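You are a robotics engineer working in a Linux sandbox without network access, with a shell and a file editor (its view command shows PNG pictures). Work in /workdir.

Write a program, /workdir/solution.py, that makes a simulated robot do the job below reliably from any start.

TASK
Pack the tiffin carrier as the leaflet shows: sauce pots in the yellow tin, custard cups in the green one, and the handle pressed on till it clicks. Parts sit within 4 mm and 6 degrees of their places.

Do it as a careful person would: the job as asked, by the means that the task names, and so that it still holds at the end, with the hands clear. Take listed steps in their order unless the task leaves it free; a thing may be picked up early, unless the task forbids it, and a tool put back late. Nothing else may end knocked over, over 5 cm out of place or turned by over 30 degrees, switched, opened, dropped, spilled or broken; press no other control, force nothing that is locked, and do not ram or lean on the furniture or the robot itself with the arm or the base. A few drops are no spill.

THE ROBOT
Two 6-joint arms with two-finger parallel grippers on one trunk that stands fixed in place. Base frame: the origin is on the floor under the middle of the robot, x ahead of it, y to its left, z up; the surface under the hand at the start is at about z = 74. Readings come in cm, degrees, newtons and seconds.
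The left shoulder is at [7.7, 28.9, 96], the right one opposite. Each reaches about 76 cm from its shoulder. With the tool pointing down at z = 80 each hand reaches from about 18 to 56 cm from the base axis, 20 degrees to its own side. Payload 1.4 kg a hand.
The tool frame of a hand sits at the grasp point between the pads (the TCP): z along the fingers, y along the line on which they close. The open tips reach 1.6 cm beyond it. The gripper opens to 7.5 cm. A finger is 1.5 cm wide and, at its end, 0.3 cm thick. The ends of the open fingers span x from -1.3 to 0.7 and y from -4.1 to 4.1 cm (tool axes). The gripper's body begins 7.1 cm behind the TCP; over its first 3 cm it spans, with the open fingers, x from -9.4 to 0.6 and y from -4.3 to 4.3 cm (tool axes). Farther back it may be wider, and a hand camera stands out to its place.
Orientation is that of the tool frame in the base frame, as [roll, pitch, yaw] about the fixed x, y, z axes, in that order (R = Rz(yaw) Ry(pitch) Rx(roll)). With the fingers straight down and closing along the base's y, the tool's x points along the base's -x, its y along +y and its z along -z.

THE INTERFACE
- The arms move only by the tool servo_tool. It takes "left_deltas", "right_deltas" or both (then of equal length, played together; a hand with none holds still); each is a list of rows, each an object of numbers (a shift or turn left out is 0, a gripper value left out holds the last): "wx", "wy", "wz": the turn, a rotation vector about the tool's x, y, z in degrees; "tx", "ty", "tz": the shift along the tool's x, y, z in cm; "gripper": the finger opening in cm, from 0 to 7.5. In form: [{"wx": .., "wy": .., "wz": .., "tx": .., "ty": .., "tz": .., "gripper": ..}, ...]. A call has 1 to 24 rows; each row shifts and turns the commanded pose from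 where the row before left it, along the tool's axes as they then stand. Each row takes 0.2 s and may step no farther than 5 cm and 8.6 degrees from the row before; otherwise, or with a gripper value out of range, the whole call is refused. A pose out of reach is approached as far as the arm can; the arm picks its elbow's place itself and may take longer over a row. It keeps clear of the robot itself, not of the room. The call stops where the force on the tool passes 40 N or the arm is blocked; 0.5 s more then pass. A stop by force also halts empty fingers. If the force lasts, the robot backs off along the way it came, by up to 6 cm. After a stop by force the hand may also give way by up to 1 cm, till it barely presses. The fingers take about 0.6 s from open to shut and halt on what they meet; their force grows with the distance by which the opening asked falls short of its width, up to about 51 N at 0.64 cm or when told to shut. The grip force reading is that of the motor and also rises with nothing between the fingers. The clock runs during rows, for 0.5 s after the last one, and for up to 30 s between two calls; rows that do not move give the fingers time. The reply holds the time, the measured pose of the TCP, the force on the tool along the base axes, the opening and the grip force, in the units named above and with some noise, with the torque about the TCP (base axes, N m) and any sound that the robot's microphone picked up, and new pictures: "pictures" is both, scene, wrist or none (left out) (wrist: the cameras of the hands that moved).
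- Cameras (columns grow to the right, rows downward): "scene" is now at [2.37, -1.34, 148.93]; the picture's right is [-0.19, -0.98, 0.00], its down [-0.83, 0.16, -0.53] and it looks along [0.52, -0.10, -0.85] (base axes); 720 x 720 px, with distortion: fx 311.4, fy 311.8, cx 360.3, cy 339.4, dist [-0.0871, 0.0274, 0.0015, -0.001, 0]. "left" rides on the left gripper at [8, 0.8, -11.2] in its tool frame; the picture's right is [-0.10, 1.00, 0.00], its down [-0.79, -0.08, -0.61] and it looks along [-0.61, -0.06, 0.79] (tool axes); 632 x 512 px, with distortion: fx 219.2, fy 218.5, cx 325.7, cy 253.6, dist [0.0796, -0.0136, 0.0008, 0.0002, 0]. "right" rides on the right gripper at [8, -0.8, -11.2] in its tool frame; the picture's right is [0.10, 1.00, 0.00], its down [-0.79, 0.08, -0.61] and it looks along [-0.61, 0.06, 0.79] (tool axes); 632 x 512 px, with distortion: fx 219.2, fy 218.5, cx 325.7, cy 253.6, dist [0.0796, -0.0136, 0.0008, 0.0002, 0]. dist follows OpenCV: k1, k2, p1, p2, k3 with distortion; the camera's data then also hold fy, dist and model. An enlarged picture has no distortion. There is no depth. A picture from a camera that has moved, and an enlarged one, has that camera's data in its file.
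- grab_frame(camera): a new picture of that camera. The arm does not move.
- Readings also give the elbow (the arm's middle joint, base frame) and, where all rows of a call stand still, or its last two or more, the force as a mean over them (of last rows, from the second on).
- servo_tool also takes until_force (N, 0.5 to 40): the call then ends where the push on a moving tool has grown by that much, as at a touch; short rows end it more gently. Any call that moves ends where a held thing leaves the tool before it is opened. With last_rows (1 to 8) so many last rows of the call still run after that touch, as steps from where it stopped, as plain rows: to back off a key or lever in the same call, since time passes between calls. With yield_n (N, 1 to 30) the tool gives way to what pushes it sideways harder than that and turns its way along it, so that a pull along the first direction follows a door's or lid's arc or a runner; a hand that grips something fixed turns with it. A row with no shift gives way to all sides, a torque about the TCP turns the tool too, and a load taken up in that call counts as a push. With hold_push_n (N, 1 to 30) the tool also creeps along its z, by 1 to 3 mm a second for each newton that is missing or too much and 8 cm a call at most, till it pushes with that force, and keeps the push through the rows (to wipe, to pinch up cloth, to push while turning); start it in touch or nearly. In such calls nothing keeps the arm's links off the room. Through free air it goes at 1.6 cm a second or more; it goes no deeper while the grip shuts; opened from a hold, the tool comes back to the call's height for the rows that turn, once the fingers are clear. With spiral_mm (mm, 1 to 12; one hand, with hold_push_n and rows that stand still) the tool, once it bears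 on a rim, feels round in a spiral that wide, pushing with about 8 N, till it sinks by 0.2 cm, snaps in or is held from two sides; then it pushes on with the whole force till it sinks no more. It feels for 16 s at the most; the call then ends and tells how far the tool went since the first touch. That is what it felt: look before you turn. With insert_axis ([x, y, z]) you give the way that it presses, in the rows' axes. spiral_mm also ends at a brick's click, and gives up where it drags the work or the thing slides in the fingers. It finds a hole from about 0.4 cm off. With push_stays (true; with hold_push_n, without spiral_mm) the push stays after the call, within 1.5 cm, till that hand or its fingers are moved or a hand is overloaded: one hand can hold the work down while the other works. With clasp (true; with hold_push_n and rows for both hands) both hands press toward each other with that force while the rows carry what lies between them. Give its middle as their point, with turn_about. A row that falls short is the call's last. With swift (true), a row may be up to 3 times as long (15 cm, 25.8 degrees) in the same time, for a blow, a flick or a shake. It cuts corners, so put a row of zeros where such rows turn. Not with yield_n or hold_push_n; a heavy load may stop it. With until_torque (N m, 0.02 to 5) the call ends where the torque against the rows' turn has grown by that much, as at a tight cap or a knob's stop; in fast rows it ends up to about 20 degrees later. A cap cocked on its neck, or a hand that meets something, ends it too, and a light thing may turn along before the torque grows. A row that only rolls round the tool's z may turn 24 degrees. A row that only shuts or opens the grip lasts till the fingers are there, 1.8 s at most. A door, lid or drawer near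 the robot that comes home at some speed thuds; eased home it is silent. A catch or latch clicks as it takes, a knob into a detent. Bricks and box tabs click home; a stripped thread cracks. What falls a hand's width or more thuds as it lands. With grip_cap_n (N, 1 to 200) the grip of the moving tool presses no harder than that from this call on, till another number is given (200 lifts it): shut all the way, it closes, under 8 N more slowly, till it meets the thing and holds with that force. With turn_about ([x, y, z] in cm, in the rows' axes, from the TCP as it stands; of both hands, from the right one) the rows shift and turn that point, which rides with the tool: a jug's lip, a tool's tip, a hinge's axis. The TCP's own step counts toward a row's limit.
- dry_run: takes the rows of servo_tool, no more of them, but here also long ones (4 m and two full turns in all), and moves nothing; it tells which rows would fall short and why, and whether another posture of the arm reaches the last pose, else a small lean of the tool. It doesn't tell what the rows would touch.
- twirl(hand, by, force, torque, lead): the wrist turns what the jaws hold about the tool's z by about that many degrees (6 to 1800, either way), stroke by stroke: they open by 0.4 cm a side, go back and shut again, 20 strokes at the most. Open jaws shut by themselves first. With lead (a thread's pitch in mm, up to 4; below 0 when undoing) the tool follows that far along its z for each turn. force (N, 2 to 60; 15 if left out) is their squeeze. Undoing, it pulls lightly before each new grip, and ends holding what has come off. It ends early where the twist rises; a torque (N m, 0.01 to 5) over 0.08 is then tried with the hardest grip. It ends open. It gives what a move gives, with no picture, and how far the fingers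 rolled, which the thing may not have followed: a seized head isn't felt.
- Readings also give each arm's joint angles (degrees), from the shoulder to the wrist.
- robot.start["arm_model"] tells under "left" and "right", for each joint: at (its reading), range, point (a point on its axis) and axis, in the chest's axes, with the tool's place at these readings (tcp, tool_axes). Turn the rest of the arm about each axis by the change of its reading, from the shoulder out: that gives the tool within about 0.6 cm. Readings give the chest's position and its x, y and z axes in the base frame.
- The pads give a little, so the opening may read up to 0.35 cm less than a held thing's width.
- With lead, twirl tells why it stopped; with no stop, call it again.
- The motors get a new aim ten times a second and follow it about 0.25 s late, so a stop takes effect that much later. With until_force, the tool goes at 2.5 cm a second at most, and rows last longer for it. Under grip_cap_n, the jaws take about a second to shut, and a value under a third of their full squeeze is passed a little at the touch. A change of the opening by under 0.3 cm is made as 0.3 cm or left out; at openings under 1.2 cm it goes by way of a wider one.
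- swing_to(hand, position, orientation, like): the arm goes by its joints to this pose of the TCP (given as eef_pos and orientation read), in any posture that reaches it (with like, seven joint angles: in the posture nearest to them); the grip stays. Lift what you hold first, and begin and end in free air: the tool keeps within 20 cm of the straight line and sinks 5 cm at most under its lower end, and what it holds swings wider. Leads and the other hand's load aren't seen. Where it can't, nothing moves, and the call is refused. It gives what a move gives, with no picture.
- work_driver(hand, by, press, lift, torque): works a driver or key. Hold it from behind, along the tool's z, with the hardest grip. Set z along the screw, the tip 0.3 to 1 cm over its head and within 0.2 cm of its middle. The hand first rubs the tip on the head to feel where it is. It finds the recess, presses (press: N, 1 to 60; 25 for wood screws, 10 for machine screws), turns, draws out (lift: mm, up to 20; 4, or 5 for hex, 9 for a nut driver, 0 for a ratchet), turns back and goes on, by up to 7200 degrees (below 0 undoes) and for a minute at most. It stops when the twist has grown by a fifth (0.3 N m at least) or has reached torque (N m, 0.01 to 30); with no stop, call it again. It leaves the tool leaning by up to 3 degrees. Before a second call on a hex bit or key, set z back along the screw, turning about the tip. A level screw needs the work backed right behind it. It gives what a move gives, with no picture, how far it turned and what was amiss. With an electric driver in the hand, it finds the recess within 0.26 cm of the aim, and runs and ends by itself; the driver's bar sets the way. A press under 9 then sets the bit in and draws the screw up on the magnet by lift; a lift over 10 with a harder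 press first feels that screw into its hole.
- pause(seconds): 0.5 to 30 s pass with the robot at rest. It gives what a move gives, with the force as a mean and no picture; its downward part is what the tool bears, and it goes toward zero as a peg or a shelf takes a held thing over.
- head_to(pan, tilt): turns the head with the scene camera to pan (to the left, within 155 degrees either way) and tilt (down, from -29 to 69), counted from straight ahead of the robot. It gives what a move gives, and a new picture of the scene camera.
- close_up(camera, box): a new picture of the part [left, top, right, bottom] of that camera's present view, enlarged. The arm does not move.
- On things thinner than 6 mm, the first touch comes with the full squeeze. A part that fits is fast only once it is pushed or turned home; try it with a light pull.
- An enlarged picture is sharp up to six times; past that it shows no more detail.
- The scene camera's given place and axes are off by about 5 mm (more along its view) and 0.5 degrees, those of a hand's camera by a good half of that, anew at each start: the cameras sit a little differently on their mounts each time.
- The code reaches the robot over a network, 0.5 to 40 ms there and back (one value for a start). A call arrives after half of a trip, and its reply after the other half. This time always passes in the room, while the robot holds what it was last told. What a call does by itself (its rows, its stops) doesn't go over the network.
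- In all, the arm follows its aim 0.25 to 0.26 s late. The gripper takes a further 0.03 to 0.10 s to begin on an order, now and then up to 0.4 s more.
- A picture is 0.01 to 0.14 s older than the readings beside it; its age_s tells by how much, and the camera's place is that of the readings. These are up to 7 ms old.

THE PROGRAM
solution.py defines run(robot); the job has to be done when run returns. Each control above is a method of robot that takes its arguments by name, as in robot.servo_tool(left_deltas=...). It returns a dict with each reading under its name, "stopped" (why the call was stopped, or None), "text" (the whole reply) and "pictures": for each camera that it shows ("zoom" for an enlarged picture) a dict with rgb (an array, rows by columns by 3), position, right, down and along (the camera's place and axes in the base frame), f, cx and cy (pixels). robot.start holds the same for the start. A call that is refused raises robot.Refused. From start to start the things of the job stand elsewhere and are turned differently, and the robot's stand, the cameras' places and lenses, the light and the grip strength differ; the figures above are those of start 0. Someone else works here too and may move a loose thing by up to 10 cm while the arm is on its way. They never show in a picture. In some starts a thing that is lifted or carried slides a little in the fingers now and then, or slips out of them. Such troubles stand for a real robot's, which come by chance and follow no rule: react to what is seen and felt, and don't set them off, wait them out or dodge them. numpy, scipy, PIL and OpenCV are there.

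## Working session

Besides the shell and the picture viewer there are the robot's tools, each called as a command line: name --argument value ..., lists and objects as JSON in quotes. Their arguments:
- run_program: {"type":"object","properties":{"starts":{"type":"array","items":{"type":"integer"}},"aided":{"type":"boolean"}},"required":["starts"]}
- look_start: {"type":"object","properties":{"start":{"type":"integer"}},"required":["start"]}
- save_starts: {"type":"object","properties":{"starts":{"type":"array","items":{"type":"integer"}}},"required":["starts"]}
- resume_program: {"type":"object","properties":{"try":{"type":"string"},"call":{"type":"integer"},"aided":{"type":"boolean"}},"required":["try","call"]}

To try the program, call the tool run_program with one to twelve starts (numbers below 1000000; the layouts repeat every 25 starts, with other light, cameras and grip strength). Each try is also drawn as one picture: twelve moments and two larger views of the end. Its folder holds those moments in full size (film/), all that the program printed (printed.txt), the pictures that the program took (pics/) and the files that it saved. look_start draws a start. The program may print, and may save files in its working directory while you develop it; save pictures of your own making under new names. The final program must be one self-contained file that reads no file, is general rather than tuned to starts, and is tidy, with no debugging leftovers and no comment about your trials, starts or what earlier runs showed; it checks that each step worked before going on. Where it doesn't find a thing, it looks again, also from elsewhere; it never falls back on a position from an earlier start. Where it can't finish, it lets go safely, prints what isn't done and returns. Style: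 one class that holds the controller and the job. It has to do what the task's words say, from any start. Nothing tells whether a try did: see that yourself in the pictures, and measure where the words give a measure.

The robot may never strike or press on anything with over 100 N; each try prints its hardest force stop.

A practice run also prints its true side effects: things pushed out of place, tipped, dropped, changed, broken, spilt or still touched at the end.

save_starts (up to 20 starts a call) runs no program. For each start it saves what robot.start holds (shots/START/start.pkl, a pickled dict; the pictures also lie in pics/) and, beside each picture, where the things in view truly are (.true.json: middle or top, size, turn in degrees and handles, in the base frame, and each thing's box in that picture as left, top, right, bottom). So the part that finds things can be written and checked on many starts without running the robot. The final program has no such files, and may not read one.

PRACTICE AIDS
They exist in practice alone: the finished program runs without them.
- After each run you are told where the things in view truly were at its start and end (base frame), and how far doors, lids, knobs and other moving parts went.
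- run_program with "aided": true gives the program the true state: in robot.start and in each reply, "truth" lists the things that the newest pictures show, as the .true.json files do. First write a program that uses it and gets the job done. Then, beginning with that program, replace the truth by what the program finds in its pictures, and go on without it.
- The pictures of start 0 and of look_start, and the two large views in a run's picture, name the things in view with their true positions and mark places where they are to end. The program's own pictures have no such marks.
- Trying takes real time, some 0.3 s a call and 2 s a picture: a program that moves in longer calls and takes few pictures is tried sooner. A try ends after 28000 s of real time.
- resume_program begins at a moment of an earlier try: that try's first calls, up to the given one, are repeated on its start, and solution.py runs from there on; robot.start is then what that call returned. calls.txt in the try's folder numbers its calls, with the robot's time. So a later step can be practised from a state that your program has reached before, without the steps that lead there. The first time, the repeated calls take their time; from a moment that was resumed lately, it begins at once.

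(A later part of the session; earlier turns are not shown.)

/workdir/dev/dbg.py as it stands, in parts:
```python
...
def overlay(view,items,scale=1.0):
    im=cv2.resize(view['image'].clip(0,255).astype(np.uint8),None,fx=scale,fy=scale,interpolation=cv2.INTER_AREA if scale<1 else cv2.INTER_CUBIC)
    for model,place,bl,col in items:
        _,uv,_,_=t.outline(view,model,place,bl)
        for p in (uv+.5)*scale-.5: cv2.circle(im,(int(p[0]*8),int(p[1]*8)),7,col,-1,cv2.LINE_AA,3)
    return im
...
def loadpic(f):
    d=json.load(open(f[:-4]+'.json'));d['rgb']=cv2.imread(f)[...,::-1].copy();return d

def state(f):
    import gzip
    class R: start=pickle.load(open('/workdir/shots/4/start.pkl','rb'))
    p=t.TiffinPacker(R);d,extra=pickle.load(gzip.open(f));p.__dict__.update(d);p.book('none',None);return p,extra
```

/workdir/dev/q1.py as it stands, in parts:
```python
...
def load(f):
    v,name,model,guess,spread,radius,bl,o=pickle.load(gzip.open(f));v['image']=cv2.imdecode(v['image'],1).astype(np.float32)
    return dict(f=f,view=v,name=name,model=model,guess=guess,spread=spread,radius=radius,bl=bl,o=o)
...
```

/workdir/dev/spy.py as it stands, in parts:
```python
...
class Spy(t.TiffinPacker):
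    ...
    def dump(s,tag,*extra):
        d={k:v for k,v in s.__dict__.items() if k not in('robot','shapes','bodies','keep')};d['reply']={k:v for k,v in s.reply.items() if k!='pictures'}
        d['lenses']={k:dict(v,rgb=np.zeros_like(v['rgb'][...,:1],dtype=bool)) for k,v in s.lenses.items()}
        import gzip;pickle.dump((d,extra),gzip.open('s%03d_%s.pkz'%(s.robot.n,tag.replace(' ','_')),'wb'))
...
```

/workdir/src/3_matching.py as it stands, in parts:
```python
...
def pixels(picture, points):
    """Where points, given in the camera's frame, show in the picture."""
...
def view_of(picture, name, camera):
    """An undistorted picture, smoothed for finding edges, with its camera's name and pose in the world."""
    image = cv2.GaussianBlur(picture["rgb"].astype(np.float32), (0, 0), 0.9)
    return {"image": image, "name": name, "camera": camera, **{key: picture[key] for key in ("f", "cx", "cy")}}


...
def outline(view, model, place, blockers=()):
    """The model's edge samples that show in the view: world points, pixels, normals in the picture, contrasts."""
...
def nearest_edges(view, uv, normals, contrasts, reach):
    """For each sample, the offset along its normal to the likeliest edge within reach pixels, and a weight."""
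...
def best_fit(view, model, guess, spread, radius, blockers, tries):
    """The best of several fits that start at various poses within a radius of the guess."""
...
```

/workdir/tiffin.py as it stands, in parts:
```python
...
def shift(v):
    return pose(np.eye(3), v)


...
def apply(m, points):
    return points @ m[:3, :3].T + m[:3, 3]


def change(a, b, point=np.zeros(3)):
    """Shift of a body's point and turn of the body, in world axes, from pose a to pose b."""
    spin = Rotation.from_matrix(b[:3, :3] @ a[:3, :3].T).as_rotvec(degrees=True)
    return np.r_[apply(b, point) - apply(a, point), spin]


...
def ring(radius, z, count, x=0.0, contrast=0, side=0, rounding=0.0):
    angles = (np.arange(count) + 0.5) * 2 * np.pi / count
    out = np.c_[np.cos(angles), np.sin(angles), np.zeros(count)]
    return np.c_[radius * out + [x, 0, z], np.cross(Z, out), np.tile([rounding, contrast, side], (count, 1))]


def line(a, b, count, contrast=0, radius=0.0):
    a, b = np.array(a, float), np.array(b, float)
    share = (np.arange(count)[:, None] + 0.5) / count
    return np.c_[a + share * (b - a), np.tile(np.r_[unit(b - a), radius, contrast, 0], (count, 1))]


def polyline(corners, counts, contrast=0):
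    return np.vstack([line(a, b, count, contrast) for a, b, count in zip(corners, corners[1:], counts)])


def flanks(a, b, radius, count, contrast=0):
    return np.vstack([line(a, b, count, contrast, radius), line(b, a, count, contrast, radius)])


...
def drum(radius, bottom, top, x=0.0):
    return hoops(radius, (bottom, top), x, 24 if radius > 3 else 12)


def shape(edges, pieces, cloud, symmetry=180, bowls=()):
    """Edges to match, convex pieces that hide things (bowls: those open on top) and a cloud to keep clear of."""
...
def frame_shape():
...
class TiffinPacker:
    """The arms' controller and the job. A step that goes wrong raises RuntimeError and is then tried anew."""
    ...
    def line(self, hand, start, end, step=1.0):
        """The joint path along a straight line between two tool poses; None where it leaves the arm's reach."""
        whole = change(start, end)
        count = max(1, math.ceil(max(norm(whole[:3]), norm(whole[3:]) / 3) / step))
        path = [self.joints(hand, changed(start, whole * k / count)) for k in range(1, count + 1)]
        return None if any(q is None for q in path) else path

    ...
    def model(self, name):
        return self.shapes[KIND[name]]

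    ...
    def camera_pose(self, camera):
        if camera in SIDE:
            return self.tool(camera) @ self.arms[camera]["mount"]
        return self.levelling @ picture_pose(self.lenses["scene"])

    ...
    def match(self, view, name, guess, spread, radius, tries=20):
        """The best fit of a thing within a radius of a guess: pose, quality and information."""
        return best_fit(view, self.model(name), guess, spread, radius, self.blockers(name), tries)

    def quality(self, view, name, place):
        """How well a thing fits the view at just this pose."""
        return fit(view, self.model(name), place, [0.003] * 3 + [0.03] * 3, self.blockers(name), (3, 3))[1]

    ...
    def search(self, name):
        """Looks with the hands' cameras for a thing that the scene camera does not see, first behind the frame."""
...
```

View /tmp/m.png

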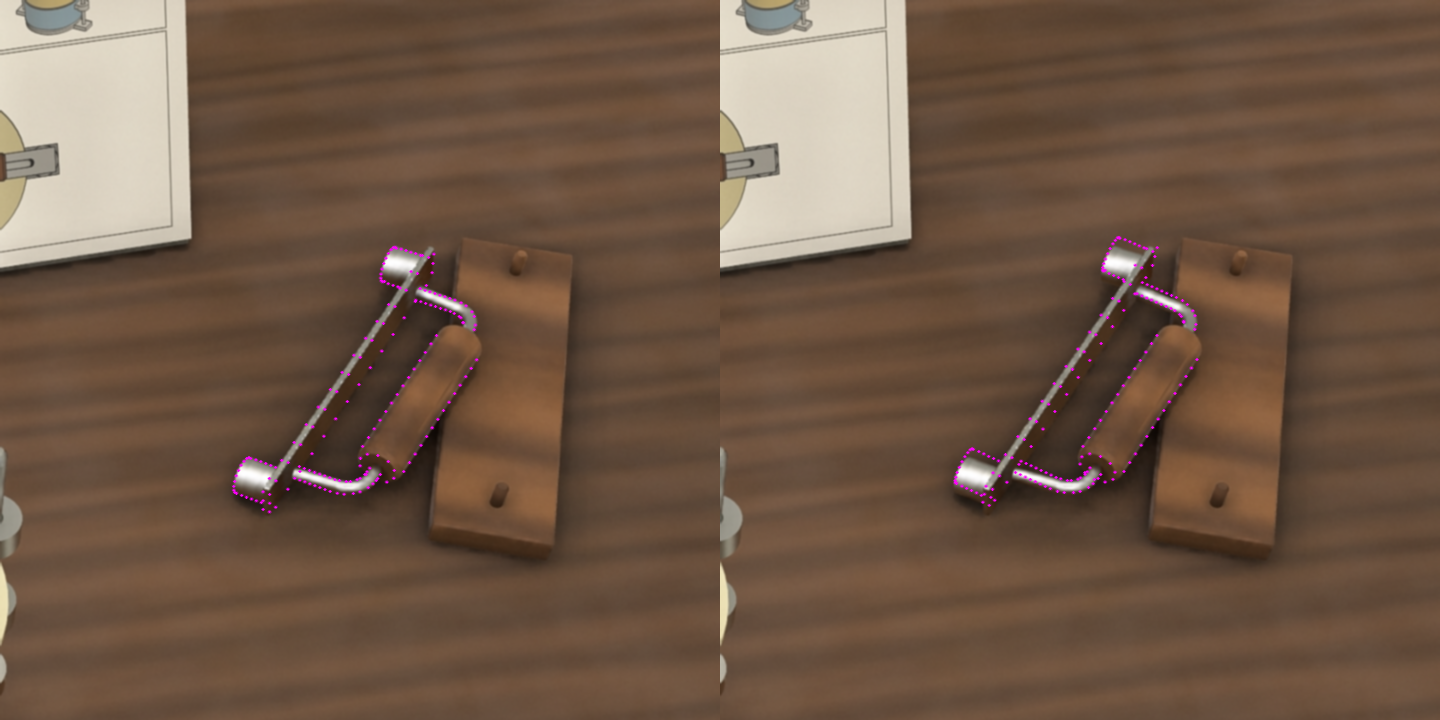

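```bash
cd /workdir; cat > /tmp/st.py <<'EOF'
import re,glob,collections,numpy as np,sys
rows=collections.defaultdict(list)
for f in sorted(sum([glob.glob('/workdir/runs/%s_start*/log.txt'%a) for a in sys.argv[1:]],[])):
    seen=set()
    for l in open(f):
        m=re.search(r'(NOT PACKED|PACKED) (.*?) \[(.*?)\] lean ([\d.]+) true (.*)',l)
        if not m: continue
        name=m[2];tr=eval(m[5]) if m[5].strip() else []
        key=(name,m[1],str(tr) if name in('blue tin','yellow tin','green tin','lid','handle') else m[3][:4])
        if key in seen: continue
        seen.add(key);rows[name.split()[-1]].append((f.split('/')[3][-9:],m[1][0],np.array(m[3].split(),float),float(m[4]),tr))
for k in('tin','lid'):
    print(k,' '.join('%s%.1f/%s'%('!' if r[1]=='N' else '',r[3],r[4][0][1] if r[4] else '-') for r in rows[k]))
for k in('pot','cup'):
    out=[]
    for r in rows[k]:
        if not r[4]: continue
        e=r[2][:2];best=min((np.linalg.norm(s*np.array(t[0][:2])-e),s,t) for t in r[4] for s in(1,-1));t=np.array(best[2][0]);
        out.append('%s%.2f/%.2f'%('!' if r[1]=='N' else '',np.hypot(abs(e[0])-2.65,e[1]),np.hypot(abs(t[0])-2.65,t[1])))
    print(k,' '.join(out))
EOF
python3 /tmp/st.py 027 029 035; ./ctx 035_start30 375 462 | grep -v "fit#" | cut -c1-130
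```

```text
tin 0.0/0 0.0/0 0.0/0 0.1/0 0.1/0 0.0/0 0.1/0 0.0/0 0.0/0 0.0/0 0.0/0 0.0/0 0.0/0 0.0/0 0.0/0 0.0/0 0.1/0 0.0/0 0.1/0 0.1/0 0.1/0 0.0/0 0.0/0 0.1/0 0.0/0 0.1/0 0.1/0 0.0/0 0.0/0 0.0/0 0.1/0 0.1/0 0.0/0 0.1/0 0.1/0 0.0/0 0.1/0 0.1/0 0.1/0 0.0/0 0.0/0 0.1/0 1.9/2 1.9/2 0.0/0 0.2/0 0.2/0
lid 0.1/0 0.1/0 0.1/0 0.1/0 0.2/0 0.2/0 0.1/0 0.2/0 0.2/0 0.2/0 0.0/0 0.0/0 0.1/0 0.1/0 0.1/0 0.1/0 0.1/0 0.2/0 0.1/0 1.7/2 0.1/0
pot 0.25/0.15 0.22/0.22 0.06/0.22 0.05/0.28 0.12/0.34 0.07/0.21 0.30/0.43 0.01/0.26 !0.35/0.41 0.17/0.32 0.16/0.12 0.22/0.24 0.05/0.16 0.07/0.24 0.07/0.04 0.16/0.20 0.18/0.14 0.13/0.14 0.13/0.05 0.02/0.05 0.02/0.18 0.15/0.18 0.14/0.23 0.09/0.18 0.15/0.25 0.31/0.24 0.39/0.17 0.24/0.16 0.16/0.13 0.30/0.13 0.16/0.21 0.16/0.26 0.17/0.04 0.09/0.04
cup 0.04/0.11 0.05/0.18 0.27/0.17 0.04/0.04 0.12/0.19 0.06/0.06 0.01/0.06 0.05/0.18 0.19/0.18 0.01/0.13 0.06/0.13 0.34/0.33 0.28/0.24 0.14/0.26 0.08/0.10 0.17/0.06 0.16/0.09 0.10/0.21 0.07/0.22 0.12/0.12 0.14/0.21 0.04/0.18 0.11/0.25 0.24/0.33 0.17/0.17 !0.36/0.56 !0.36/0.56 0.13/0.23 0.09/0.27 0.14/0.20 0.03/0.04 0.12/0.30 0.08/0.22
376 474s MISS [0.28 -0.2 -0.05] [0.26 -0.22 -0.01] z 10.6
380 479s settle 4 from [0.26 -0.18 -0.03 -0.57 -0.35 -0.32] to [0.01 0. 0.06 0.27 0.21 -0.34]
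383 479s MISS [-0.11 0.15 0.07] [-0.11 0.14 0.05] z 10.6
389 486s settle 6 from [-0.1 0.13 0.06 0.3 0.26 -0.15] to [-0.13 -0. -0.05 -0.02 0.65 -0.25]
392 486s MISS [-0.16 0.04 -0.04] [-0.18 0.03 -0.06] z 10.6
394 490s straight rest [0.24 0.15 0.03 0.19 -0.35 -0.07] open 5.58 grip 0.1
396 497s travel right [21. -45.3 106.5] rest [0.2 -0.3 -0.5 0.7 1. 0.3] q [-45. -15. 94. 82. 90. 0.]
398 497s SURVEY missing [] table 73.14 handle [-0.2 -0.1 -0.7] 0; frame [-0.2 -0.2 -0.8] 0
399 497s NOT PACKED first cup [-2.39 0.25 10.47] lean 0.5 true [([2.22, -0.36, 11.8], 0)]
399 497s PLAN first cup right grasp [-0. 0. 2.9] lean 8 direct [40.9 -6.9 83.6] yaw -60 cost 6.4 2.8s
402 508s travel right [41.3 -7. 90.4] rest [-0. -0.1 0.1 -0.1 -0.1 0.7] q [24. 35. 76. 68. 80. 87.]
404 509s settle 1 from [0. -0.12 -1.89 -0.04 -0.22 0.74] to [-0.06 0.1 0.14 -0.03 -0.14 -0.25]
406 511s straight rest [0.04 0.01 0.03 0.28 0. 0.03] open 4.88 grip 0.0
408 512s settle 1 from [-0.02 -0.01 -0.41 0.21 0.09 0.06] to [-0.09 0.01 -0.13 0.27 0.01 0.44]
410 516s straight rest [0.07 0.09 0.09 0.36 -0.48 -0.01] open 4.1 grip 7.0
412 519s travel right [40.9 -6.9 91.8] rest [0.1 -0.1 -0.2 -0.1 0.1 -0.2] q [24. 33. 74. 71. 80. 87.]
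415 519s MISS [-0.11 0.01 -0.03] [-0.11 0.01 -0.03] z 16.0
418 519s MISS [-0.11 -0. -5.39] [-0.11 -0. -5.39] z 10.6
419 522s settle 1 from [-0.1 0. -5.39 -0.08 0.28 0.03] to [0.05 -0.02 -0.05 -0.08 0.28 0.03]
422 522s MISS [-0.05 0.06 0.04] [-0.04 0.06 0.03] z 10.6
424 527s straight rest [0. 0. -0.05 -0. -0. -0. ] open 5.62 grip 0.0
426 533s travel right [21. -45.4 106.4] rest [0.3 -0.3 -0.6 0.8 1. -0.5] q [-45. -15. 94. 82. 90. -0.]
428 533s SURVEY missing [] table 73.14 handle [-0.2 -0.1 -0.7] 0; frame [-0.2 -0.2 -0.8] 0
429 533s NOT PACKED first cup [-2.4 0.26 10.47] lean 0.5 true [([2.22, -0.36, 11.8], 0)]
429 533s PLAN first cup right grasp [-0. 0. 2.9] lean 8 direct [40.9 -6.9 83.6] yaw -60 cost 6.3 2.7s
432 545s travel right [41.3 -6.9 90.4] rest [-0. -0.2 0.2 0.1 -0.2 0.5] q [24. 35. 76. 68. 80. 87.]
434 546s settle 1 from [0.11 -0.21 -1.8 0.18 -0.41 0.42] to [0.03 0.05 0.01 0.02 0.03 -0.09]
436 547s straight rest [-0.02 -0.13 -0. -0.16 0.33 -0.1 ] open 4.91 grip 0.0
438 548s settle 1 from [-0.01 -0.17 -0.47 -0.23 0.33 -0.11] to [0.03 0. 0.11 0.59 -0.12 0.03]
440 553s straight rest [0.07 0.16 0.27 0.36 -0.48 0.09] open 4.06 grip 10.2
442 556s travel right [40.8 -6.9 91.9] rest [-0. 0.1 0. 0.2 0.1 0.1] q [24. 34. 74. 71. 81. 87.]
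445 556s MISS [-0.33 0.3 0.17] [-0.31 0.32 0.15] z 16.0
446 558s settle 1 from [-0.31 0.3 0.16 0.12 0.38 0.36] to [-0.12 -0.12 -0.02 0.02 0.78 -0.38]
449 558s MISS [-0.03 -0.11 0.05] [-0.06 -0.12 0.02] z 16.0
452 558s MISS [-0.03 -0.11 -5.3 ] [-0.05 -0.12 -5.33] z 10.6
457 565s settle 5 from [-0.01 -0.12 -5.31 0.17 0.54 -0.34] to [-0.01 0.03 -0.02 0.04 0.14 -0.08]
460 565s MISS [0.1 -0.16 -0.05] [0.08 -0.17 -0.05] z 10.6
461 568s settle 1 from [0.1 -0.16 -0.05 -0.03 0.08 -0.33] to [0.03 -0.01 0.02 0.51 0.16 0.22]
```

```bash
cd /workdir/dev; cat > st2.py <<'EOF'
from dbg import *
import re,glob,collections,sys,gzip
rows=collections.defaultdict(list)
for d in sorted(sum([glob.glob('/workdir/runs/%s_start*'%a) for a in sys.argv[1:]],[])):
    ss=sorted(glob.glob(d+'/s[0-9]*.pkz'),key=lambda f:int(re.search(r'/s(\d+)_',f)[1]))
    if not ss: continue
    F=pickle.load(gzip.open(ss[-1]))[0]['places']['frame'];R=F[:2,:2]
    last={};allr=[]
    for l in open(d+'/log.txt'):
        m=re.search(r'(NOT PACKED|PACKED) (.*?) \[(.*?)\] lean ([\d.]+) true (.*)',l)
        if not m or not m[5].strip(): continue
        tr=eval(m[5])
        if tr: last[m[2]]=(np.array(m[3].split(),float)[:2],[np.array(x[0][:2]) for x in tr])
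    # sign of the frame
    def cost(s): return sum(min(np.linalg.norm(s*x-e) for x in xs) for e,xs in last.values())
    s=min((1,-1),key=cost);out=''
    for n,(e,xs) in last.items():
        x=min((s*x for x in xs),key=lambda x:np.linalg.norm(x-e));k=n.split()[-1]
        slot=np.array([np.sign(e[0])*2.65,0]) if k in('pot','cup') else np.zeros(2)
        rows[k].append(np.r_[R@(e-x),R@(x-slot),R@(e-slot)]);out+=' %s%s'%(k[0],(R@(e-x)).round(2))
    print(d[-11:],re.sub(r' +',' ',out).replace('[ ','['))
for k,r in rows.items():
    r=np.array(r);print(k,len(r),'meas-true mean',r[:,:2].mean(0),'sd',r[:,:2].std(0),'| true mean',r[:,2:4].mean(0),'sd',r[:,2:4].std(0),'| meas mean',r[:,4:].mean(0),'sd',r[:,4:].std(0))
EOF
python3 st2.py 027 029 035
```

```text
027_start31  t[-0.19 0.03] t[-0.19 0.03] p[-0.21 0.04] p[-0.16 0.09] t[-0.13 0.05] c[-0.12 -0.1 ] c[-0.14 -0.13] l[-0.07 0.02] h[-0.16 0.04]
027_start35  t[-0.17 0.02] t[-0.16 0.02] p[-0.21 0.12] p[-0.23 0.03] t[-0.04 0.04] c[-0.03 0.04] c[-0.06 0.04] l[-0.06 0.12] h[-0.15 0.02]
027_start37  t[-0.12 0.01] t[-0.08 0.04] p[-0.15 -0.01] p[-0.16 -0.01] t[-0.11 -0. ] c[-0.06 -0.03] c[-0.08 0.06] l[-0.08 -0.05] h[-0.15 -0.04]
/027_start4  t[-0.12 0.06] t[-0.1 0.03] p[-0.23 0.13]
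029_start29  t[-0.15 0.04] t[-0.12 0.07] p[-0.18 0.04] p[-0.17 0.03] t[-0.11 0.04] c[-0.16 0.08] c[-0.15 0.05] l[-0.09 0.03]
029_start33  t[-0.09 0.04] t[-0.09 0.04] p[-0.14 0.12] p[-0.12 0.19] t[-0.06 0.15] c[-0.06 0.11] c[-0.05 0.15] l[-0.1 0.14] h[-0.12 0.13]
/029_start4  t[-0.09 0.02] t[-0.11 0.04] p[-0.03 -0.03] p[0.05 -0.02] t[-0.08 -0.02] c[-0.08 -0.08] c[-0.07 -0.04] l[-0.12 -0.03] h[-0.13 -0. ]
029_start54  t[-0.14 0.04] t[-0.16 0.06] p[-0.19 0.01] p[-0.04 0.05] t[-0.1 -0.03] c[-0.15 0.02] c[-0.13 0.05] l[-0.11 -0.02] h[-0.19 0.07]
029_start56  t[0.18 0.09] t[0.17 -0.06] p[0.05 -0.03] p[0.03 -0.02] t[-0.14 0.22] c[-0.03 0.18] c[-0.07 0.18] l[-0.35 0.04]
029_start62  t[-0.13 0.03] t[-0.19 0.04] p[-0.2 -0.01] p[-0.13 -0. ] t[-0.11 0.05] c[-0.11 0.02] c[-0.15 0.01] l[-0.18 -0.02] h[-0.16 0.02]
035_start25  t[-0.09 0.13] t[-0.07 0.04] p[-0.11 0.08] p[-0.09 0.12] t[-0.11 0.07] c[-0.1 0.1] c[-0.15 0.04] l[-0.08 0.12] h[-0.18 0.05]
035_start26  t[0. 0.13] t[-0.06 0.07] p[-0.12 0.15] p[-0.12 0.11] t[-0.04 0.1 ] c[-0.13 0.11] c[-0.08 0.14] l[-0.08 0.11] h[-0.14 0.13]
035_start27  t[-0.14 0.05] t[-0.14 0.05] p[-0.22 0.03] p[-0.17 0.04] t[-0.17 0.01] c[-0.12 0.01] c[-0.16 0.02] l[-0.13 0.09] h[-0.16 0.05]
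035_start30  t[-0.17 0.09] t[-0.12 0.08] p[-0.19 0.1 ] p[-0.15 0.1 ] t[-0.15 0.08] c[-0.12 0.06] c[-0.13 0.13] l[-0.14 0.08] h[-0.14 0.06]
035_start79  t[-0.11 0.02] t[-0.08 -0. ] p[-0.06 -0.02] p[-0.13 0.09] t[0.02 0.04] c[-0.07 0.01] c[0. -0.01] l[-0.04 0.04] h[-0.27 0.05]
035_start81  t[-0.17 -0.07] t[-0.14 -0.03] p[-0.14 0.05] p[-0.19 0.04] t[-0.09 -0.04] c[-0.18 -0.02] c[-0.17 -0.03] l[-0.16 -0. ] h[-0.13 0.02]
tin 47 meas-true mean [-0.1   0.04] sd [0.07 0.05] | true mean [ 0.06 -0.04] sd [0.1  0.07] | meas mean [-0.04 -0.  ] sd [0.06 0.06]
pot 31 meas-true mean [-0.13  0.05] sd [0.08 0.06] | true mean [ 0.07 -0.06] sd [0.15 0.11] | meas mean [-0.06 -0.01] sd [0.13 0.1 ]
cup 30 meas-true mean [-0.1   0.04] sd [0.05 0.08] | true mean [ 0.09 -0.06] sd [0.12 0.11] | meas mean [-0.01 -0.02] sd [0.1 0.1]
lid 15 meas-true mean [-0.12  0.04] sd [0.07 0.06] | true mean [ 0.12 -0.08] sd [0.12 0.11] | meas mean [ 0.   -0.04] sd [0.13 0.1 ]
handle 13 meas-true mean [-0.16  0.05] sd [0.04 0.04] | true mean [0. 0.] sd [0. 0.] | meas mean [-0.16  0.05] sd [0.04 0.04]
```

```bash
cd /workdir; python3 - <<'EOF'
import json,glob
d=json.load(open(glob.glob('shots/4/pics/*scene*.true.json')[0]))
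for x in (d if isinstance(d,list) else d.get('things',d)): print(x)
EOF
ls runs/035_start30/pics | tr '\n' ' ' | cut -c1-1500; ls runs/035_start30/pics | wc -l; ls runs/035_start30/s*.pkz | tr '\n' ' '; cat runs/035_start30/pics/$(ls runs/035_start30/pics | grep zoom.json | head -1)
```

```text
{'name': 'carrier frame', 'centre': [46.9, -10.3, 82.8], 'size': [15.8, 10.8, 17.7], 'yaw': -89.0, 'tilt': 0, 'foot_top_z': [74.0, 91.7], 'box': [286, 245, 371, 334]}
{'name': 'blue tin', 'centre': [37.0, 9.6, 76.5], 'size': [15.6, 11.0, 5.0], 'yaw': 168.0, 'tilt': 0, 'foot_top_z': [74.0, 79.0], 'box': [208, 334, 275, 417]}
{'name': 'yellow tin', 'centre': [31.2, -10.1, 76.5], 'size': [15.6, 11.0, 5.0], 'yaw': 78.0, 'tilt': 0, 'foot_top_z': [74.0, 79.0], 'box': [311, 341, 399, 407]}
{'name': 'green tin', 'centre': [39.0, -29.0, 76.5], 'size': [15.6, 11.0, 5.0], 'yaw': -90.0, 'tilt': 0, 'foot_top_z': [74.0, 79.0], 'box': [397, 283, 473, 342]}
{'name': 'sauce pot', 'centre': [54.9, 8.6, 75.4], 'size': [4.2, 4.2, 2.9], 'yaw': -6.0, 'tilt': 0, 'foot_top_z': [74.0, 76.9], 'box': [221, 287, 244, 310]}
{'name': 'sauce pot', 'centre': [51.4, 20.6, 75.4], 'size': [4.2, 4.2, 2.9], 'yaw': -91.0, 'tilt': 0, 'foot_top_z': [74.0, 76.9], 'box': [163, 316, 189, 340]}
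{'name': 'custard cup', 'centre': [33.6, -42.6, 75.3], 'size': [4.2, 4.2, 2.7], 'yaw': 132.0, 'tilt': 0, 'foot_top_z': [74.0, 76.7], 'box': [495, 309, 519, 331]}
{'name': 'custard cup', 'centre': [35.3, -50.8, 75.3], 'size': [4.2, 4.2, 2.7], 'yaw': -77.0, 'tilt': 0, 'foot_top_z': [74.0, 76.7], 'box': [527, 292, 551, 313]}
{'name': 'cream lid', 'centre': [62.8, -10.5, 75.6], 'size': [11.1, 11.1, 3.2], 'yaw': -23.0, 'tilt': 0, 'foot_top_z': [74.0, 77.2], 'box': [289, 230, 339, 271]}
{'name': 'carrier handle', 'centre': [61.2, -37.5, 75.7], 'size': [15.4, 2.0, 5.8], 'yaw': -45.0, 'tilt': 82, 'foot_top_z': [73.7, 77.7], 'box': [406, 221, 434, 248]}
{'name': 'peg board', 'centre': [60.8, -43.3, 75.1], 'size': [5.0, 17.0, 2.3], 'yaw': -114.0, 'tilt': 0, 'foot_top_z': [74.0, 76.3], 'box': [443, 238, 466, 256]}
000_left.json 000_left.png 000_right.json 000_right.png 000_scene.json 000_scene.png 001_scene.json 001_scene.png 005_zoom.json 005_zoom.png 006_zoom.json 006_zoom.png 007_zoom.json 007_zoom.png 008_zoom.json 008_zoom.png 009_zoom.json 009_zoom.png 010_zoom.json 010_zoom.png 011_zoom.json 011_zoom.png 013_zoom.json 013_zoom.png 014_zoom.json 014_zoom.png 015_zoom.json 015_zoom.png 016_zoom.json 016_zoom.png 017_zoom.json 017_zoom.png 018_zoom.json 018_zoom.png 019_zoom.json 019_zoom.png 020_zoom.json 020_zoom.png 021_zoom.json 021_zoom.png 022_zoom.json 022_zoom.png 024_zoom.json 024_zoom.png 027_zoom.json 027_zoom.png 030_zoom.json 030_zoom.png 033_zoom.json 033_zoom.png 035_zoom.json 035_zoom.png 040_zoom.json 040_zoom.png 042_zoom.json 042_zoom.png 051_zoom.json 051_zoom.png 052_zoom.json 052_zoom.png 053_zoom.json 053_zoom.png 055_zoom.json 055_zoom.png 058_zoom.json 058_zoom.png 062_zoom.json 062_zoom.png 064_zoom.json 064_zoom.png 066_zoom.json 066_zoom.png 071_zoom.json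 071_zoom.png 075_zoom.json 075_zoom.png 076_zoom.json 076_zoom.png 077_zoom.json 077_zoom.png 081_zoom.json 081_zoom.png 082_zoom.json 082_zoom.png 083_zoom.json 083_zoom.png 085_zoom.json 085_zoom.png 086_zoom.json 086_zoom.png 087_zoom.json 087_zoom.png 095_zoom.json 095_zoom.png 096_zoom.json 096_zoom.png 097_zoom.json 097_zoom.png 099_zoom.json 099_zoom.png 100_zoom.json 100_zoom.png 101_zoom.json 101_zoom.png 110_zoom.json 110_zoom.png 111_zoom.json 111_zoom.png 112_zoom.json 112_zoom.png 118_zoom.
608
runs/035_start30/s020_frame.pkz runs/035_start30/s046_blue_tin.pkz runs/035_start30/s097_yellow_tin.pkz runs/035_start30/s123_yellow_tin.pkz runs/035_start30/s175_first_pot.pkz runs/035_start30/s198_first_pot.pkz runs/035_start30/s239_second_pot.pkz runs/035_start30/s263_second_pot.pkz runs/035_start30/s300_green_tin.pkz runs/035_start30/s345_first_cup.pkz runs/035_start30/s399_first_cup.pkz runs/035_start30/s429_first_cup.pkz runs/035_start30/s471_second_cup.pkz runs/035_start30/s507_lid.pkz runs/035_start30/s547_handle.pkz runs/035_start30/s569_handle.pkz runs/035_start30/s624_press.pkz {"position": [2.32, -1.46, 148.89], "right": [-0.2065, -0.9785, 0.0], "down": [-0.8296, 0.1751, -0.5301], "along": [0.5187, -0.1094, -0.8479], "f": 799.6, "cx": 768.8, "cy": 294.8, "age_s": 0.092}
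```

```bash
cd /workdir/dev; cat > cal1.py <<'EOF'
from dbg import *
import re,glob,collections,sys,gzip
out=[]
for d in sorted(sum([glob.glob('/workdir/runs/%s_start*'%a) for a in ('027','029','035')],[])):
    log=open(d+'/log.txt').read().split('\n')
    ss=sorted(glob.glob(d+'/s[0-9]*.pkz'),key=lambda f:int(re.search(r'/s(\d+)_',f)[1]));done=set()
    for f in ss:
        n=int(re.search(r'/s(\d+)_',f)[1])
        if 'trouble' in f or 'search' in f: continue
        p,_=state(f)
        if 'frame' not in p.places: continue
        top=([k for k in t.STEPS if k in p.packed] or ['none'])[-1]
        if top in done or top not in ('none',*t.TINS) or 'frame' in f.split('/')[-1]: continue
        pic=None
        for k in range(n,n-3,-1):
            g=d+'/pics/%03d_zoom.png'%k
            try: pic=loadpic(g)
            except Exception: continue
            if pic['position'][2]>140 and pic['f']>1200: break
            pic=None
        if pic is None: continue
        true=None
        if top!='none':
            l=[l for l in log if re.match(r' *%d .* PACKED %s'%(n,top),l)]
            if not l: continue
            tr=eval(l[0].split('true ')[1])
            if not tr or tr[0][1]>0: continue
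            true=np.array(tr[0][0]);yw=None
        done.add(top)
        out.append((d[-11:],top,dict(pic,rgb=cv2.imencode('.png',pic['rgb'])[1]),p.camera_pose('scene'),p.places,p.packed,p.table,true))
pickle.dump(out,open('/tmp/cal.pkl','wb'));print(len(out),collections.Counter(o[1] for o in out))
EOF
python3 cal1.py
```

```text
21 Counter({'blue tin': 9, 'yellow tin': 9, 'green tin': 3})
```

```bash
cd /workdir; for d in runs/02[79]_start* runs/035*; do echo -n "$d $(ls $d/pics | wc -l); "; done; echo; for k in 043 044 045 046 047 048 049 050 051 052 053; do cat runs/035_start30/pics/${k}_zoom.json 2>/dev/null | cut -c1-40,140-200; echo " $k"; done; sed -n 40,48p runs/035_start30/calls.txt;  cat runs/035_start30/calls.txt | head -24
```

```text
runs/027_start31 568; runs/027_start35 500; runs/027_start37 566; runs/027_start4 422; runs/029_start29 1088; runs/029_start33 560; runs/029_start4 524; runs/029_start54 562; runs/029_start56 542; runs/029_start62 500; runs/035_start25 504; runs/035_start26 536; runs/035_start27 626; runs/035_start30 608; runs/035_start79 524; runs/035_start81 580; 
 043
 044
 045
 046
 047
 048
 049
 050
{"position": [2.32, -1.46, 148.89], "rig9], "f": 803.0, "cx": 763.9, "cy": 287.7, "age_s": 0.089}
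 051
{"position": [2.32, -1.46, 148.89], "rig9], "f": 813.0, "cx": 87.2, "cy": 286.5, "age_s": 0.096}
 052
{"position": [2.32, -1.46, 148.89], "rig9], "f": 1883.2, "cx": 385.6, "cy": 338.6, "age_s": 0.088}
 053
40 39.0 s servo_tool
41 41.9 s servo_tool
42 47.3 s servo_tool
43 48.2 s servo_tool
44 48.2 s close_up
45 48.2 s close_up
46 48.4 s close_up
47 50.1 s servo_tool
48 50.1 s close_up
1 1.1 s head_to
2 6.3 s servo_tool
3 9.2 s servo_tool
4 9.2 s close_up
5 9.2 s close_up
6 10.3 s close_up
7 11.0 s close_up
8 11.1 s close_up
9 11.3 s close_up
10 12.2 s close_up
11 12.3 s close_up
12 12.3 s close_up
13 12.4 s close_up
14 12.4 s close_up
15 12.4 s close_up
16 13.4 s close_up
17 13.6 s close_up
18 13.7 s close_up
19 13.8 s close_up
20 14.7 s close_up
21 16.2 s servo_tool
22 16.2 s close_up
23 20.2 s servo_tool
24 20.2 s close_up
```

```bash
cd /workdir/dev; python3 - <<'EOF'
s=open('cal1.py').read()
a=s.index("        pic=None\n        for k");b=s.index("        if pic is None")
s=s[:a]+'''        pic=None;best=.5
        def meta(k):
            try: return json.load(open(d+'/pics/%03d_zoom.json'%k))
            except Exception: return dict(position=[0,0,0],f=0)
        for k in range(n-12,n+14):
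            m=meta(k)
            if not(m['position'][2]>140 and m['f']>1200 and 0<meta(k-1)['f']<1000 and meta(k-1)['position'][2]>140): continue
            c=loadpic(d+'/pics/%03d_zoom.png'%k);q=p.quality(t.view_of(c,'scene',p.camera_pose('scene')),'frame',p.places['frame'])
            if q>best: best,pic=q,c
'''+s[b:]
open('cal1.py','w').write(s)
EOF
python3 cal1.py
cat > cal2.py <<'EOF'
from dbg import *
import collections
data=pickle.load(open('/tmp/cal.pkl','rb'))
class R: start=pickle.load(open('/workdir/shots/4/start.pkl','rb'))
P=t.TiffinPacker(R);fr=t.frame_shape()
def groups():
    g={'ring':t.ring(5.4,.55,70,contrast=-1)}
    for s in(-1,1):
        tab=np.array([[5.6,-1.07,.42],[7.87,-1.07,.42],[7.87,1.07,.42],[5.6,1.07,.42]])*[s,s,1]
        g['tabside%d'%s]=t.line(tab[0],tab[1],6,-1);g['tabend%d'%s]=t.line(tab[1],tab[2],6,-1);g['tabside2%d'%s]=t.line(tab[2],tab[3],6,-1)
        g['tip%d'%s]=t.ring(.2,17.4,8,s*6.8,side=-1)
        g['low%d'%s]=t.flanks([s*6.8,0,1],[s*6.8,0,14],.27,24);g['high%d'%s]=t.flanks([s*6.8,0,14],[s*6.8,0,17.2],.27,12)
    return g
def cases():
  for d,top,pic,cam,places,packed,table,true in data:
    pic=dict(pic,rgb=cv2.imdecode(pic['rgb'],1));v=t.view_of(pic,'scene',cam);F=places['frame'];bl=[]
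    if top!='none':
        m=P.model(top);T,q,_=t.best_fit(v,m,F@packed[top],[.5,.5,.003,.03,.03,3],1,[(fr,F)],8)
        e=(t.inv(F)@T)[:2,3]
        yield d,top,v,F,T,true,packed,q
    else: yield d,top,v,F,None,None,packed,0
if __name__=='__main__':
  ims=[]
  for d,top,v,F,T,true,packed,q in cases():
    if d.endswith(('30','79','35')):
        bl=[(P.model(k),F@w) for k,w in packed.items()]
        im=overlay(v,[(fr,F,bl,(255,0,255))],3)
        for pt in ([6.8,0,17.4],[6.8,0,.4],[-6.8,0,.4]):
            u,w=(3*t.pixels(v,t.apply(t.inv(v['camera'])@F,np.array([pt])))[0]).astype(int);ims.append(cv2.copyMakeBorder(im,150,150,150,150,0)[w+20:w+280,u+20:u+280])
  cv2.imwrite('/tmp/m.png',np.vstack([np.hstack(ims[i:i+6]) for i in range(0,len(ims)-5,6)][:5])[...,::-1])
EOF
python3 cal2.py
```

```text
38 Counter({'none': 16, 'yellow tin': 13, 'blue tin': 9})
```

View /tmp/m.png

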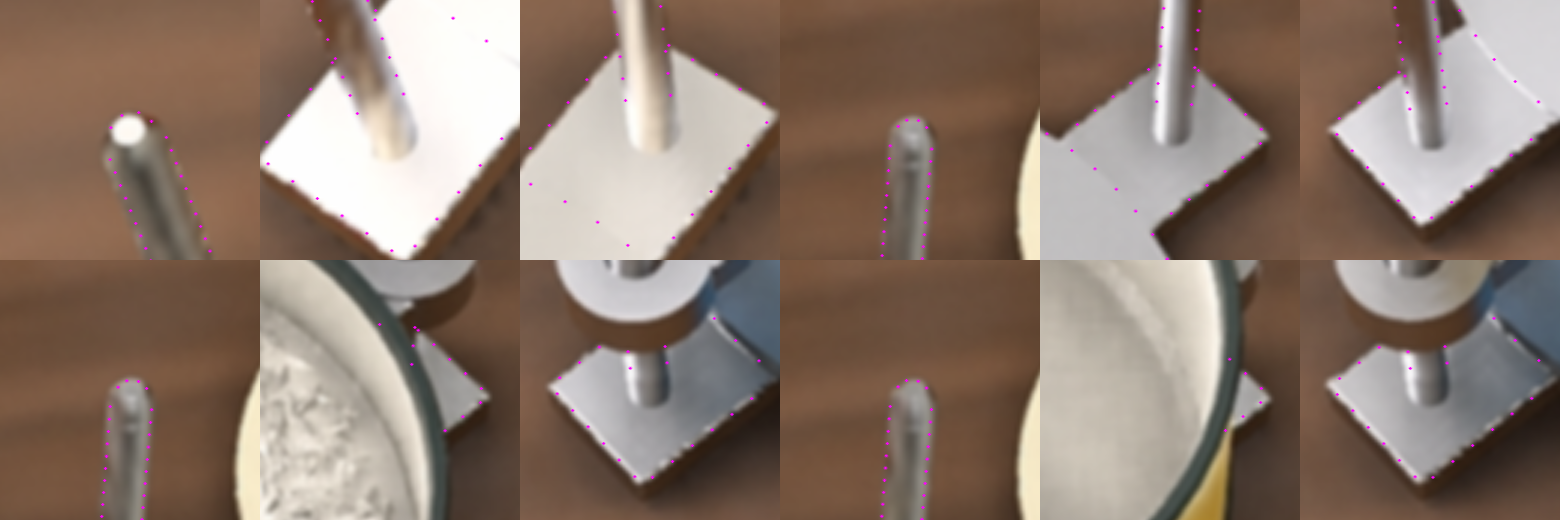

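```bash
cd /workdir/dev; cat > cal3.py <<'EOF'
from cal2 import *
res=collections.defaultdict(list)
def dz(v,edges,F,bl):
    m=dict(fr,edges=edges);pts,uv,nr,c=t.outline(v,m,F,bl)
    if len(uv)<2: return np.nan,np.nan
    off,w=t.nearest_edges(v,uv,nr,c,5)
    up=((t.pixels(v,t.apply(t.inv(v['camera']),pts+.1*t.Z))-uv)*nr).sum(1)*10
    ok=w>.25
    A=np.c_[up,np.ones(len(up))][ok]
    if ok.sum()<2: return np.nan,np.nan
    if len(edges)<20: return (up[ok]*off[ok]).sum()/(up[ok]**2).sum(),0
    x=np.linalg.lstsq(A,off[ok],rcond=None)[0]
    for _ in range(4):
        ww=1/(1+(off[ok]-A@x)**2/.5**2);x=np.linalg.lstsq(A*ww[:,None],off[ok]*ww,rcond=None)[0]
    return x[0],x[1]
G=groups();tabs=np.vstack([G[k] for k in G if k.startswith('tab')]);tips=np.vstack([G['tip1'],G['tip-1']])
for d,top,v,F,T,true,packed,q in cases():
    bl=[(P.model(k),F@w) for k,w in packed.items()]
    if top!='none':
        e=(t.inv(F)@T)[:2,3];s=min((1,-1),key=lambda s:np.linalg.norm(F[:2,:2]@(e-s*true[:2])-[-.12,.045]))
        F=F@t.shift([*(e-s*true[:2]),0])
    r=[dz(v,x,F,bl)[0] for x in(tabs,tips,G['ring'])];res[top=='none'].append(r)
    print(d,top,'q %.2f'%q,np.round(r,2))
for k,r in res.items(): print(k,np.nanmedian(r,0),np.nanstd(r,0))
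EOF
python3 cal3.py
```

```text
027_start31 none q 0.00 [-0.14 -0.02 -0.08]
027_start31 blue tin q 0.92 [ 0.28  0.04 -0.15]
027_start31 yellow tin q 0.95 [ 0.26 -0.01 -0.14]
027_start35 none q 0.00 [-0.13 -0.04 -0.1 ]
027_start37 none q 0.00 [-0.16 -0.06 -0.12]
/027_start4 none q 0.00 [-0.1   0.   -0.04]
/027_start4 yellow tin q 0.94 [0.14 0.12 0.15]
029_start29 none q 0.00 [-0.06  0.01 -0.03]
029_start29 yellow tin q 0.92 [ 0.14  0.15 -0.26]
029_start33 none q 0.00 [-0.1  -0.02 -0.07]
029_start33 blue tin q 0.89 [0.16 0.13 0.18]
029_start33 yellow tin q 0.93 [ 0.13  0.12 -0.16]
/029_start4 none q 0.00 [-0.09  0.   -0.03]
/029_start4 yellow tin q 0.91 [0.2  0.06 0.27]
029_start54 none q 0.00 [-0.11 -0.02 -0.07]
029_start54 yellow tin q 0.94 [ 0.25 -0.1  -0.07]
029_start56 none q 0.00 [-0.13  0.01 -0.08]
029_start56 blue tin q 0.92 [ 0.35 -0.   -0.1 ]
029_start56 yellow tin q 0.94 [ 0.29 -0.01 -0.04]
029_start62 none q 0.00 [-0.15 -0.02 -0.08]
029_start62 blue tin q 0.91 [ 0.24  0.02 -0.19]
029_start62 yellow tin q 0.96 [ 0.34 -0.07  0.01]
035_start25 none q 0.00 [-0.05  0.   -0.02]
035_start25 blue tin q 0.91 [0.04 0.05 0.12]
035_start25 yellow tin q 0.93 [0.03 0.1  0.37]
035_start26 none q 0.00 [-0.05  0.02 -0.03]
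035_start26 blue tin q 0.92 [0.05 0.16 0.38]
035_start26 yellow tin q 0.93 [0.11 0.17 0.66]
035_start27 none q 0.00 [-0.07  0.02 -0.03]
035_start27 blue tin q 0.92 [0.2  0.11 0.14]
035_start27 yellow tin q 0.93 [0.15 0.09 0.21]
035_start30 none q 0.00 [-0.03  0.02 -0.01]
035_start30 blue tin q 0.89 [0.29 0.09 0.55]
035_start30 yellow tin q 0.95 [0.23 0.09 0.56]
035_start79 none q 0.00 [-0.03  0.   -0.02]
035_start81 none q 0.00 [-0.05  0.01 -0.02]
035_start81 blue tin q 0.92 [ 0.27 -0.02 -0.19]
035_start81 yellow tin q 0.95 [ 0.14  0.12 -0.22]
True [-0.09  0.   -0.04] [0.04 0.02 0.03]
False [0.2  0.09 0.07] [0.09 0.07 0.27]
```

```bash
cd /workdir/dev; cat > cal4.py <<'EOF'
from cal2 import *
def mk(rz,tz,pz):
    edges,pieces=[t.ring(5.4,rz,70,contrast=-1)],[t.drum(5.38,0,rz)]
    for s in(-1,1):
        tab=np.array([[5.6,-1.07,tz],[7.87,-1.07,tz],[7.87,1.07,tz],[5.6,1.07,tz]])*[s,s,1]
        edges+=[t.polyline(tab,(6,6,6),contrast=-1),t.ring(.2,pz,8,s*6.8,side=-1),t.flanks([s*6.8,0,1.2],[s*6.8,0,14],.27,24),t.flanks([s*6.8,0,14],[s*6.8,0,17.2],.27,12)]
        pieces+=[t.drum(.25,0,pz,s*6.8),np.vstack([tab*[1,1,0],tab*[1,1,.95]])]
    return t.shape(edges,pieces,[fr['cloud']])
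C=list(cases());ref={}
for d,top,v,F,T,true,packed,q in C:
    if top!='none':
        e=(t.inv(F)@T)[:2,3];s=min((1,-1),key=lambda s:np.linalg.norm(F[:2,:2]@(e-s*true[:2])-[-.12,.045]))
        ref[d,top]=F@t.shift([*(e-s*true[:2]),0])
for par in((.55,.42,17.4),(.76,.62,17.5),(.76,.62,17.6),(.8,.6,17.55),(.85,.7,17.5)):
    m=mk(*par);res=collections.defaultdict(list)
    for d,top,v,F,T,true,packed,q in C:
        R=ref.get((d,top if top!='none' else 'blue tin'),ref.get((d,'yellow tin')))
        if R is None or np.linalg.norm((R-F)[:2,3])>.6: continue
        bl=[(P.model(k),F@w) for k,w in packed.items()]
        p,q,_=t.best_fit(v,m,F,[1,1,.05,.1,.1,10],1,bl,4)
        res[top=='none'].append([*(p-R)[:2,3],q])
        if top=='none':
            p2,q2,_=t.best_fit(v,m,F,[1.5,1.5,1.5,1,1,1],1,bl,4);res['free'].append([*t.change(F,p2)[2:5],q2])
    print(par,*['\n   %s n%d %s sd %s'%(k,len(r),np.median(r,0),np.std(r,0)) for k,r in res.items()])
EOF
python3 cal4.py
```

```text
(0.55, 0.42, 17.4) 
   True n12 [ 0.14 -0.03  0.82] sd [0.04 0.03 0.04] 
   free n12 [ 0.18 -0.04 -0.    0.85] sd [0.04 0.09 0.01 0.04] 
   False n22 [ 0.12 -0.04  0.66] sd [0.05 0.03 0.04]
(0.76, 0.62, 17.5) 
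   True n12 [ 0.01 -0.01  0.81] sd [0.04 0.03 0.04] 
   free n12 [0.05 0.   0.19 0.86] sd [0.04 0.1  0.04 0.04] 
   False n22 [ 0.02 -0.01  0.67] sd [0.05 0.03 0.04]
(0.76, 0.62, 17.6) 
   True n12 [ 0.01 -0.01  0.82] sd [0.04 0.03 0.04] 
   free n12 [-0.01 -0.04  0.01  0.85] sd [0.04 0.09 0.02 0.05] 
   False n22 [-0.   -0.01  0.7 ] sd [0.05 0.03 0.05]
(0.8, 0.6, 17.55) 
   True n12 [-0.01 -0.    0.81] sd [0.04 0.03 0.05] 
   free n12 [ 0.01 -0.    0.15  0.85] sd [0.03 0.1  0.03 0.04] 
   False n22 [ 0.02 -0.02  0.7 ] sd [0.05 0.03 0.05]
(0.85, 0.7, 17.5) 
   True n12 [-0.04  0.01  0.8 ] sd [0.04 0.03 0.05] 
   free n12 [0.02 0.03 0.33 0.85] sd [0.04 0.11 0.08 0.04] 
   False n22 [-0.01 -0.    0.66] sd [0.04 0.03 0.05]
```

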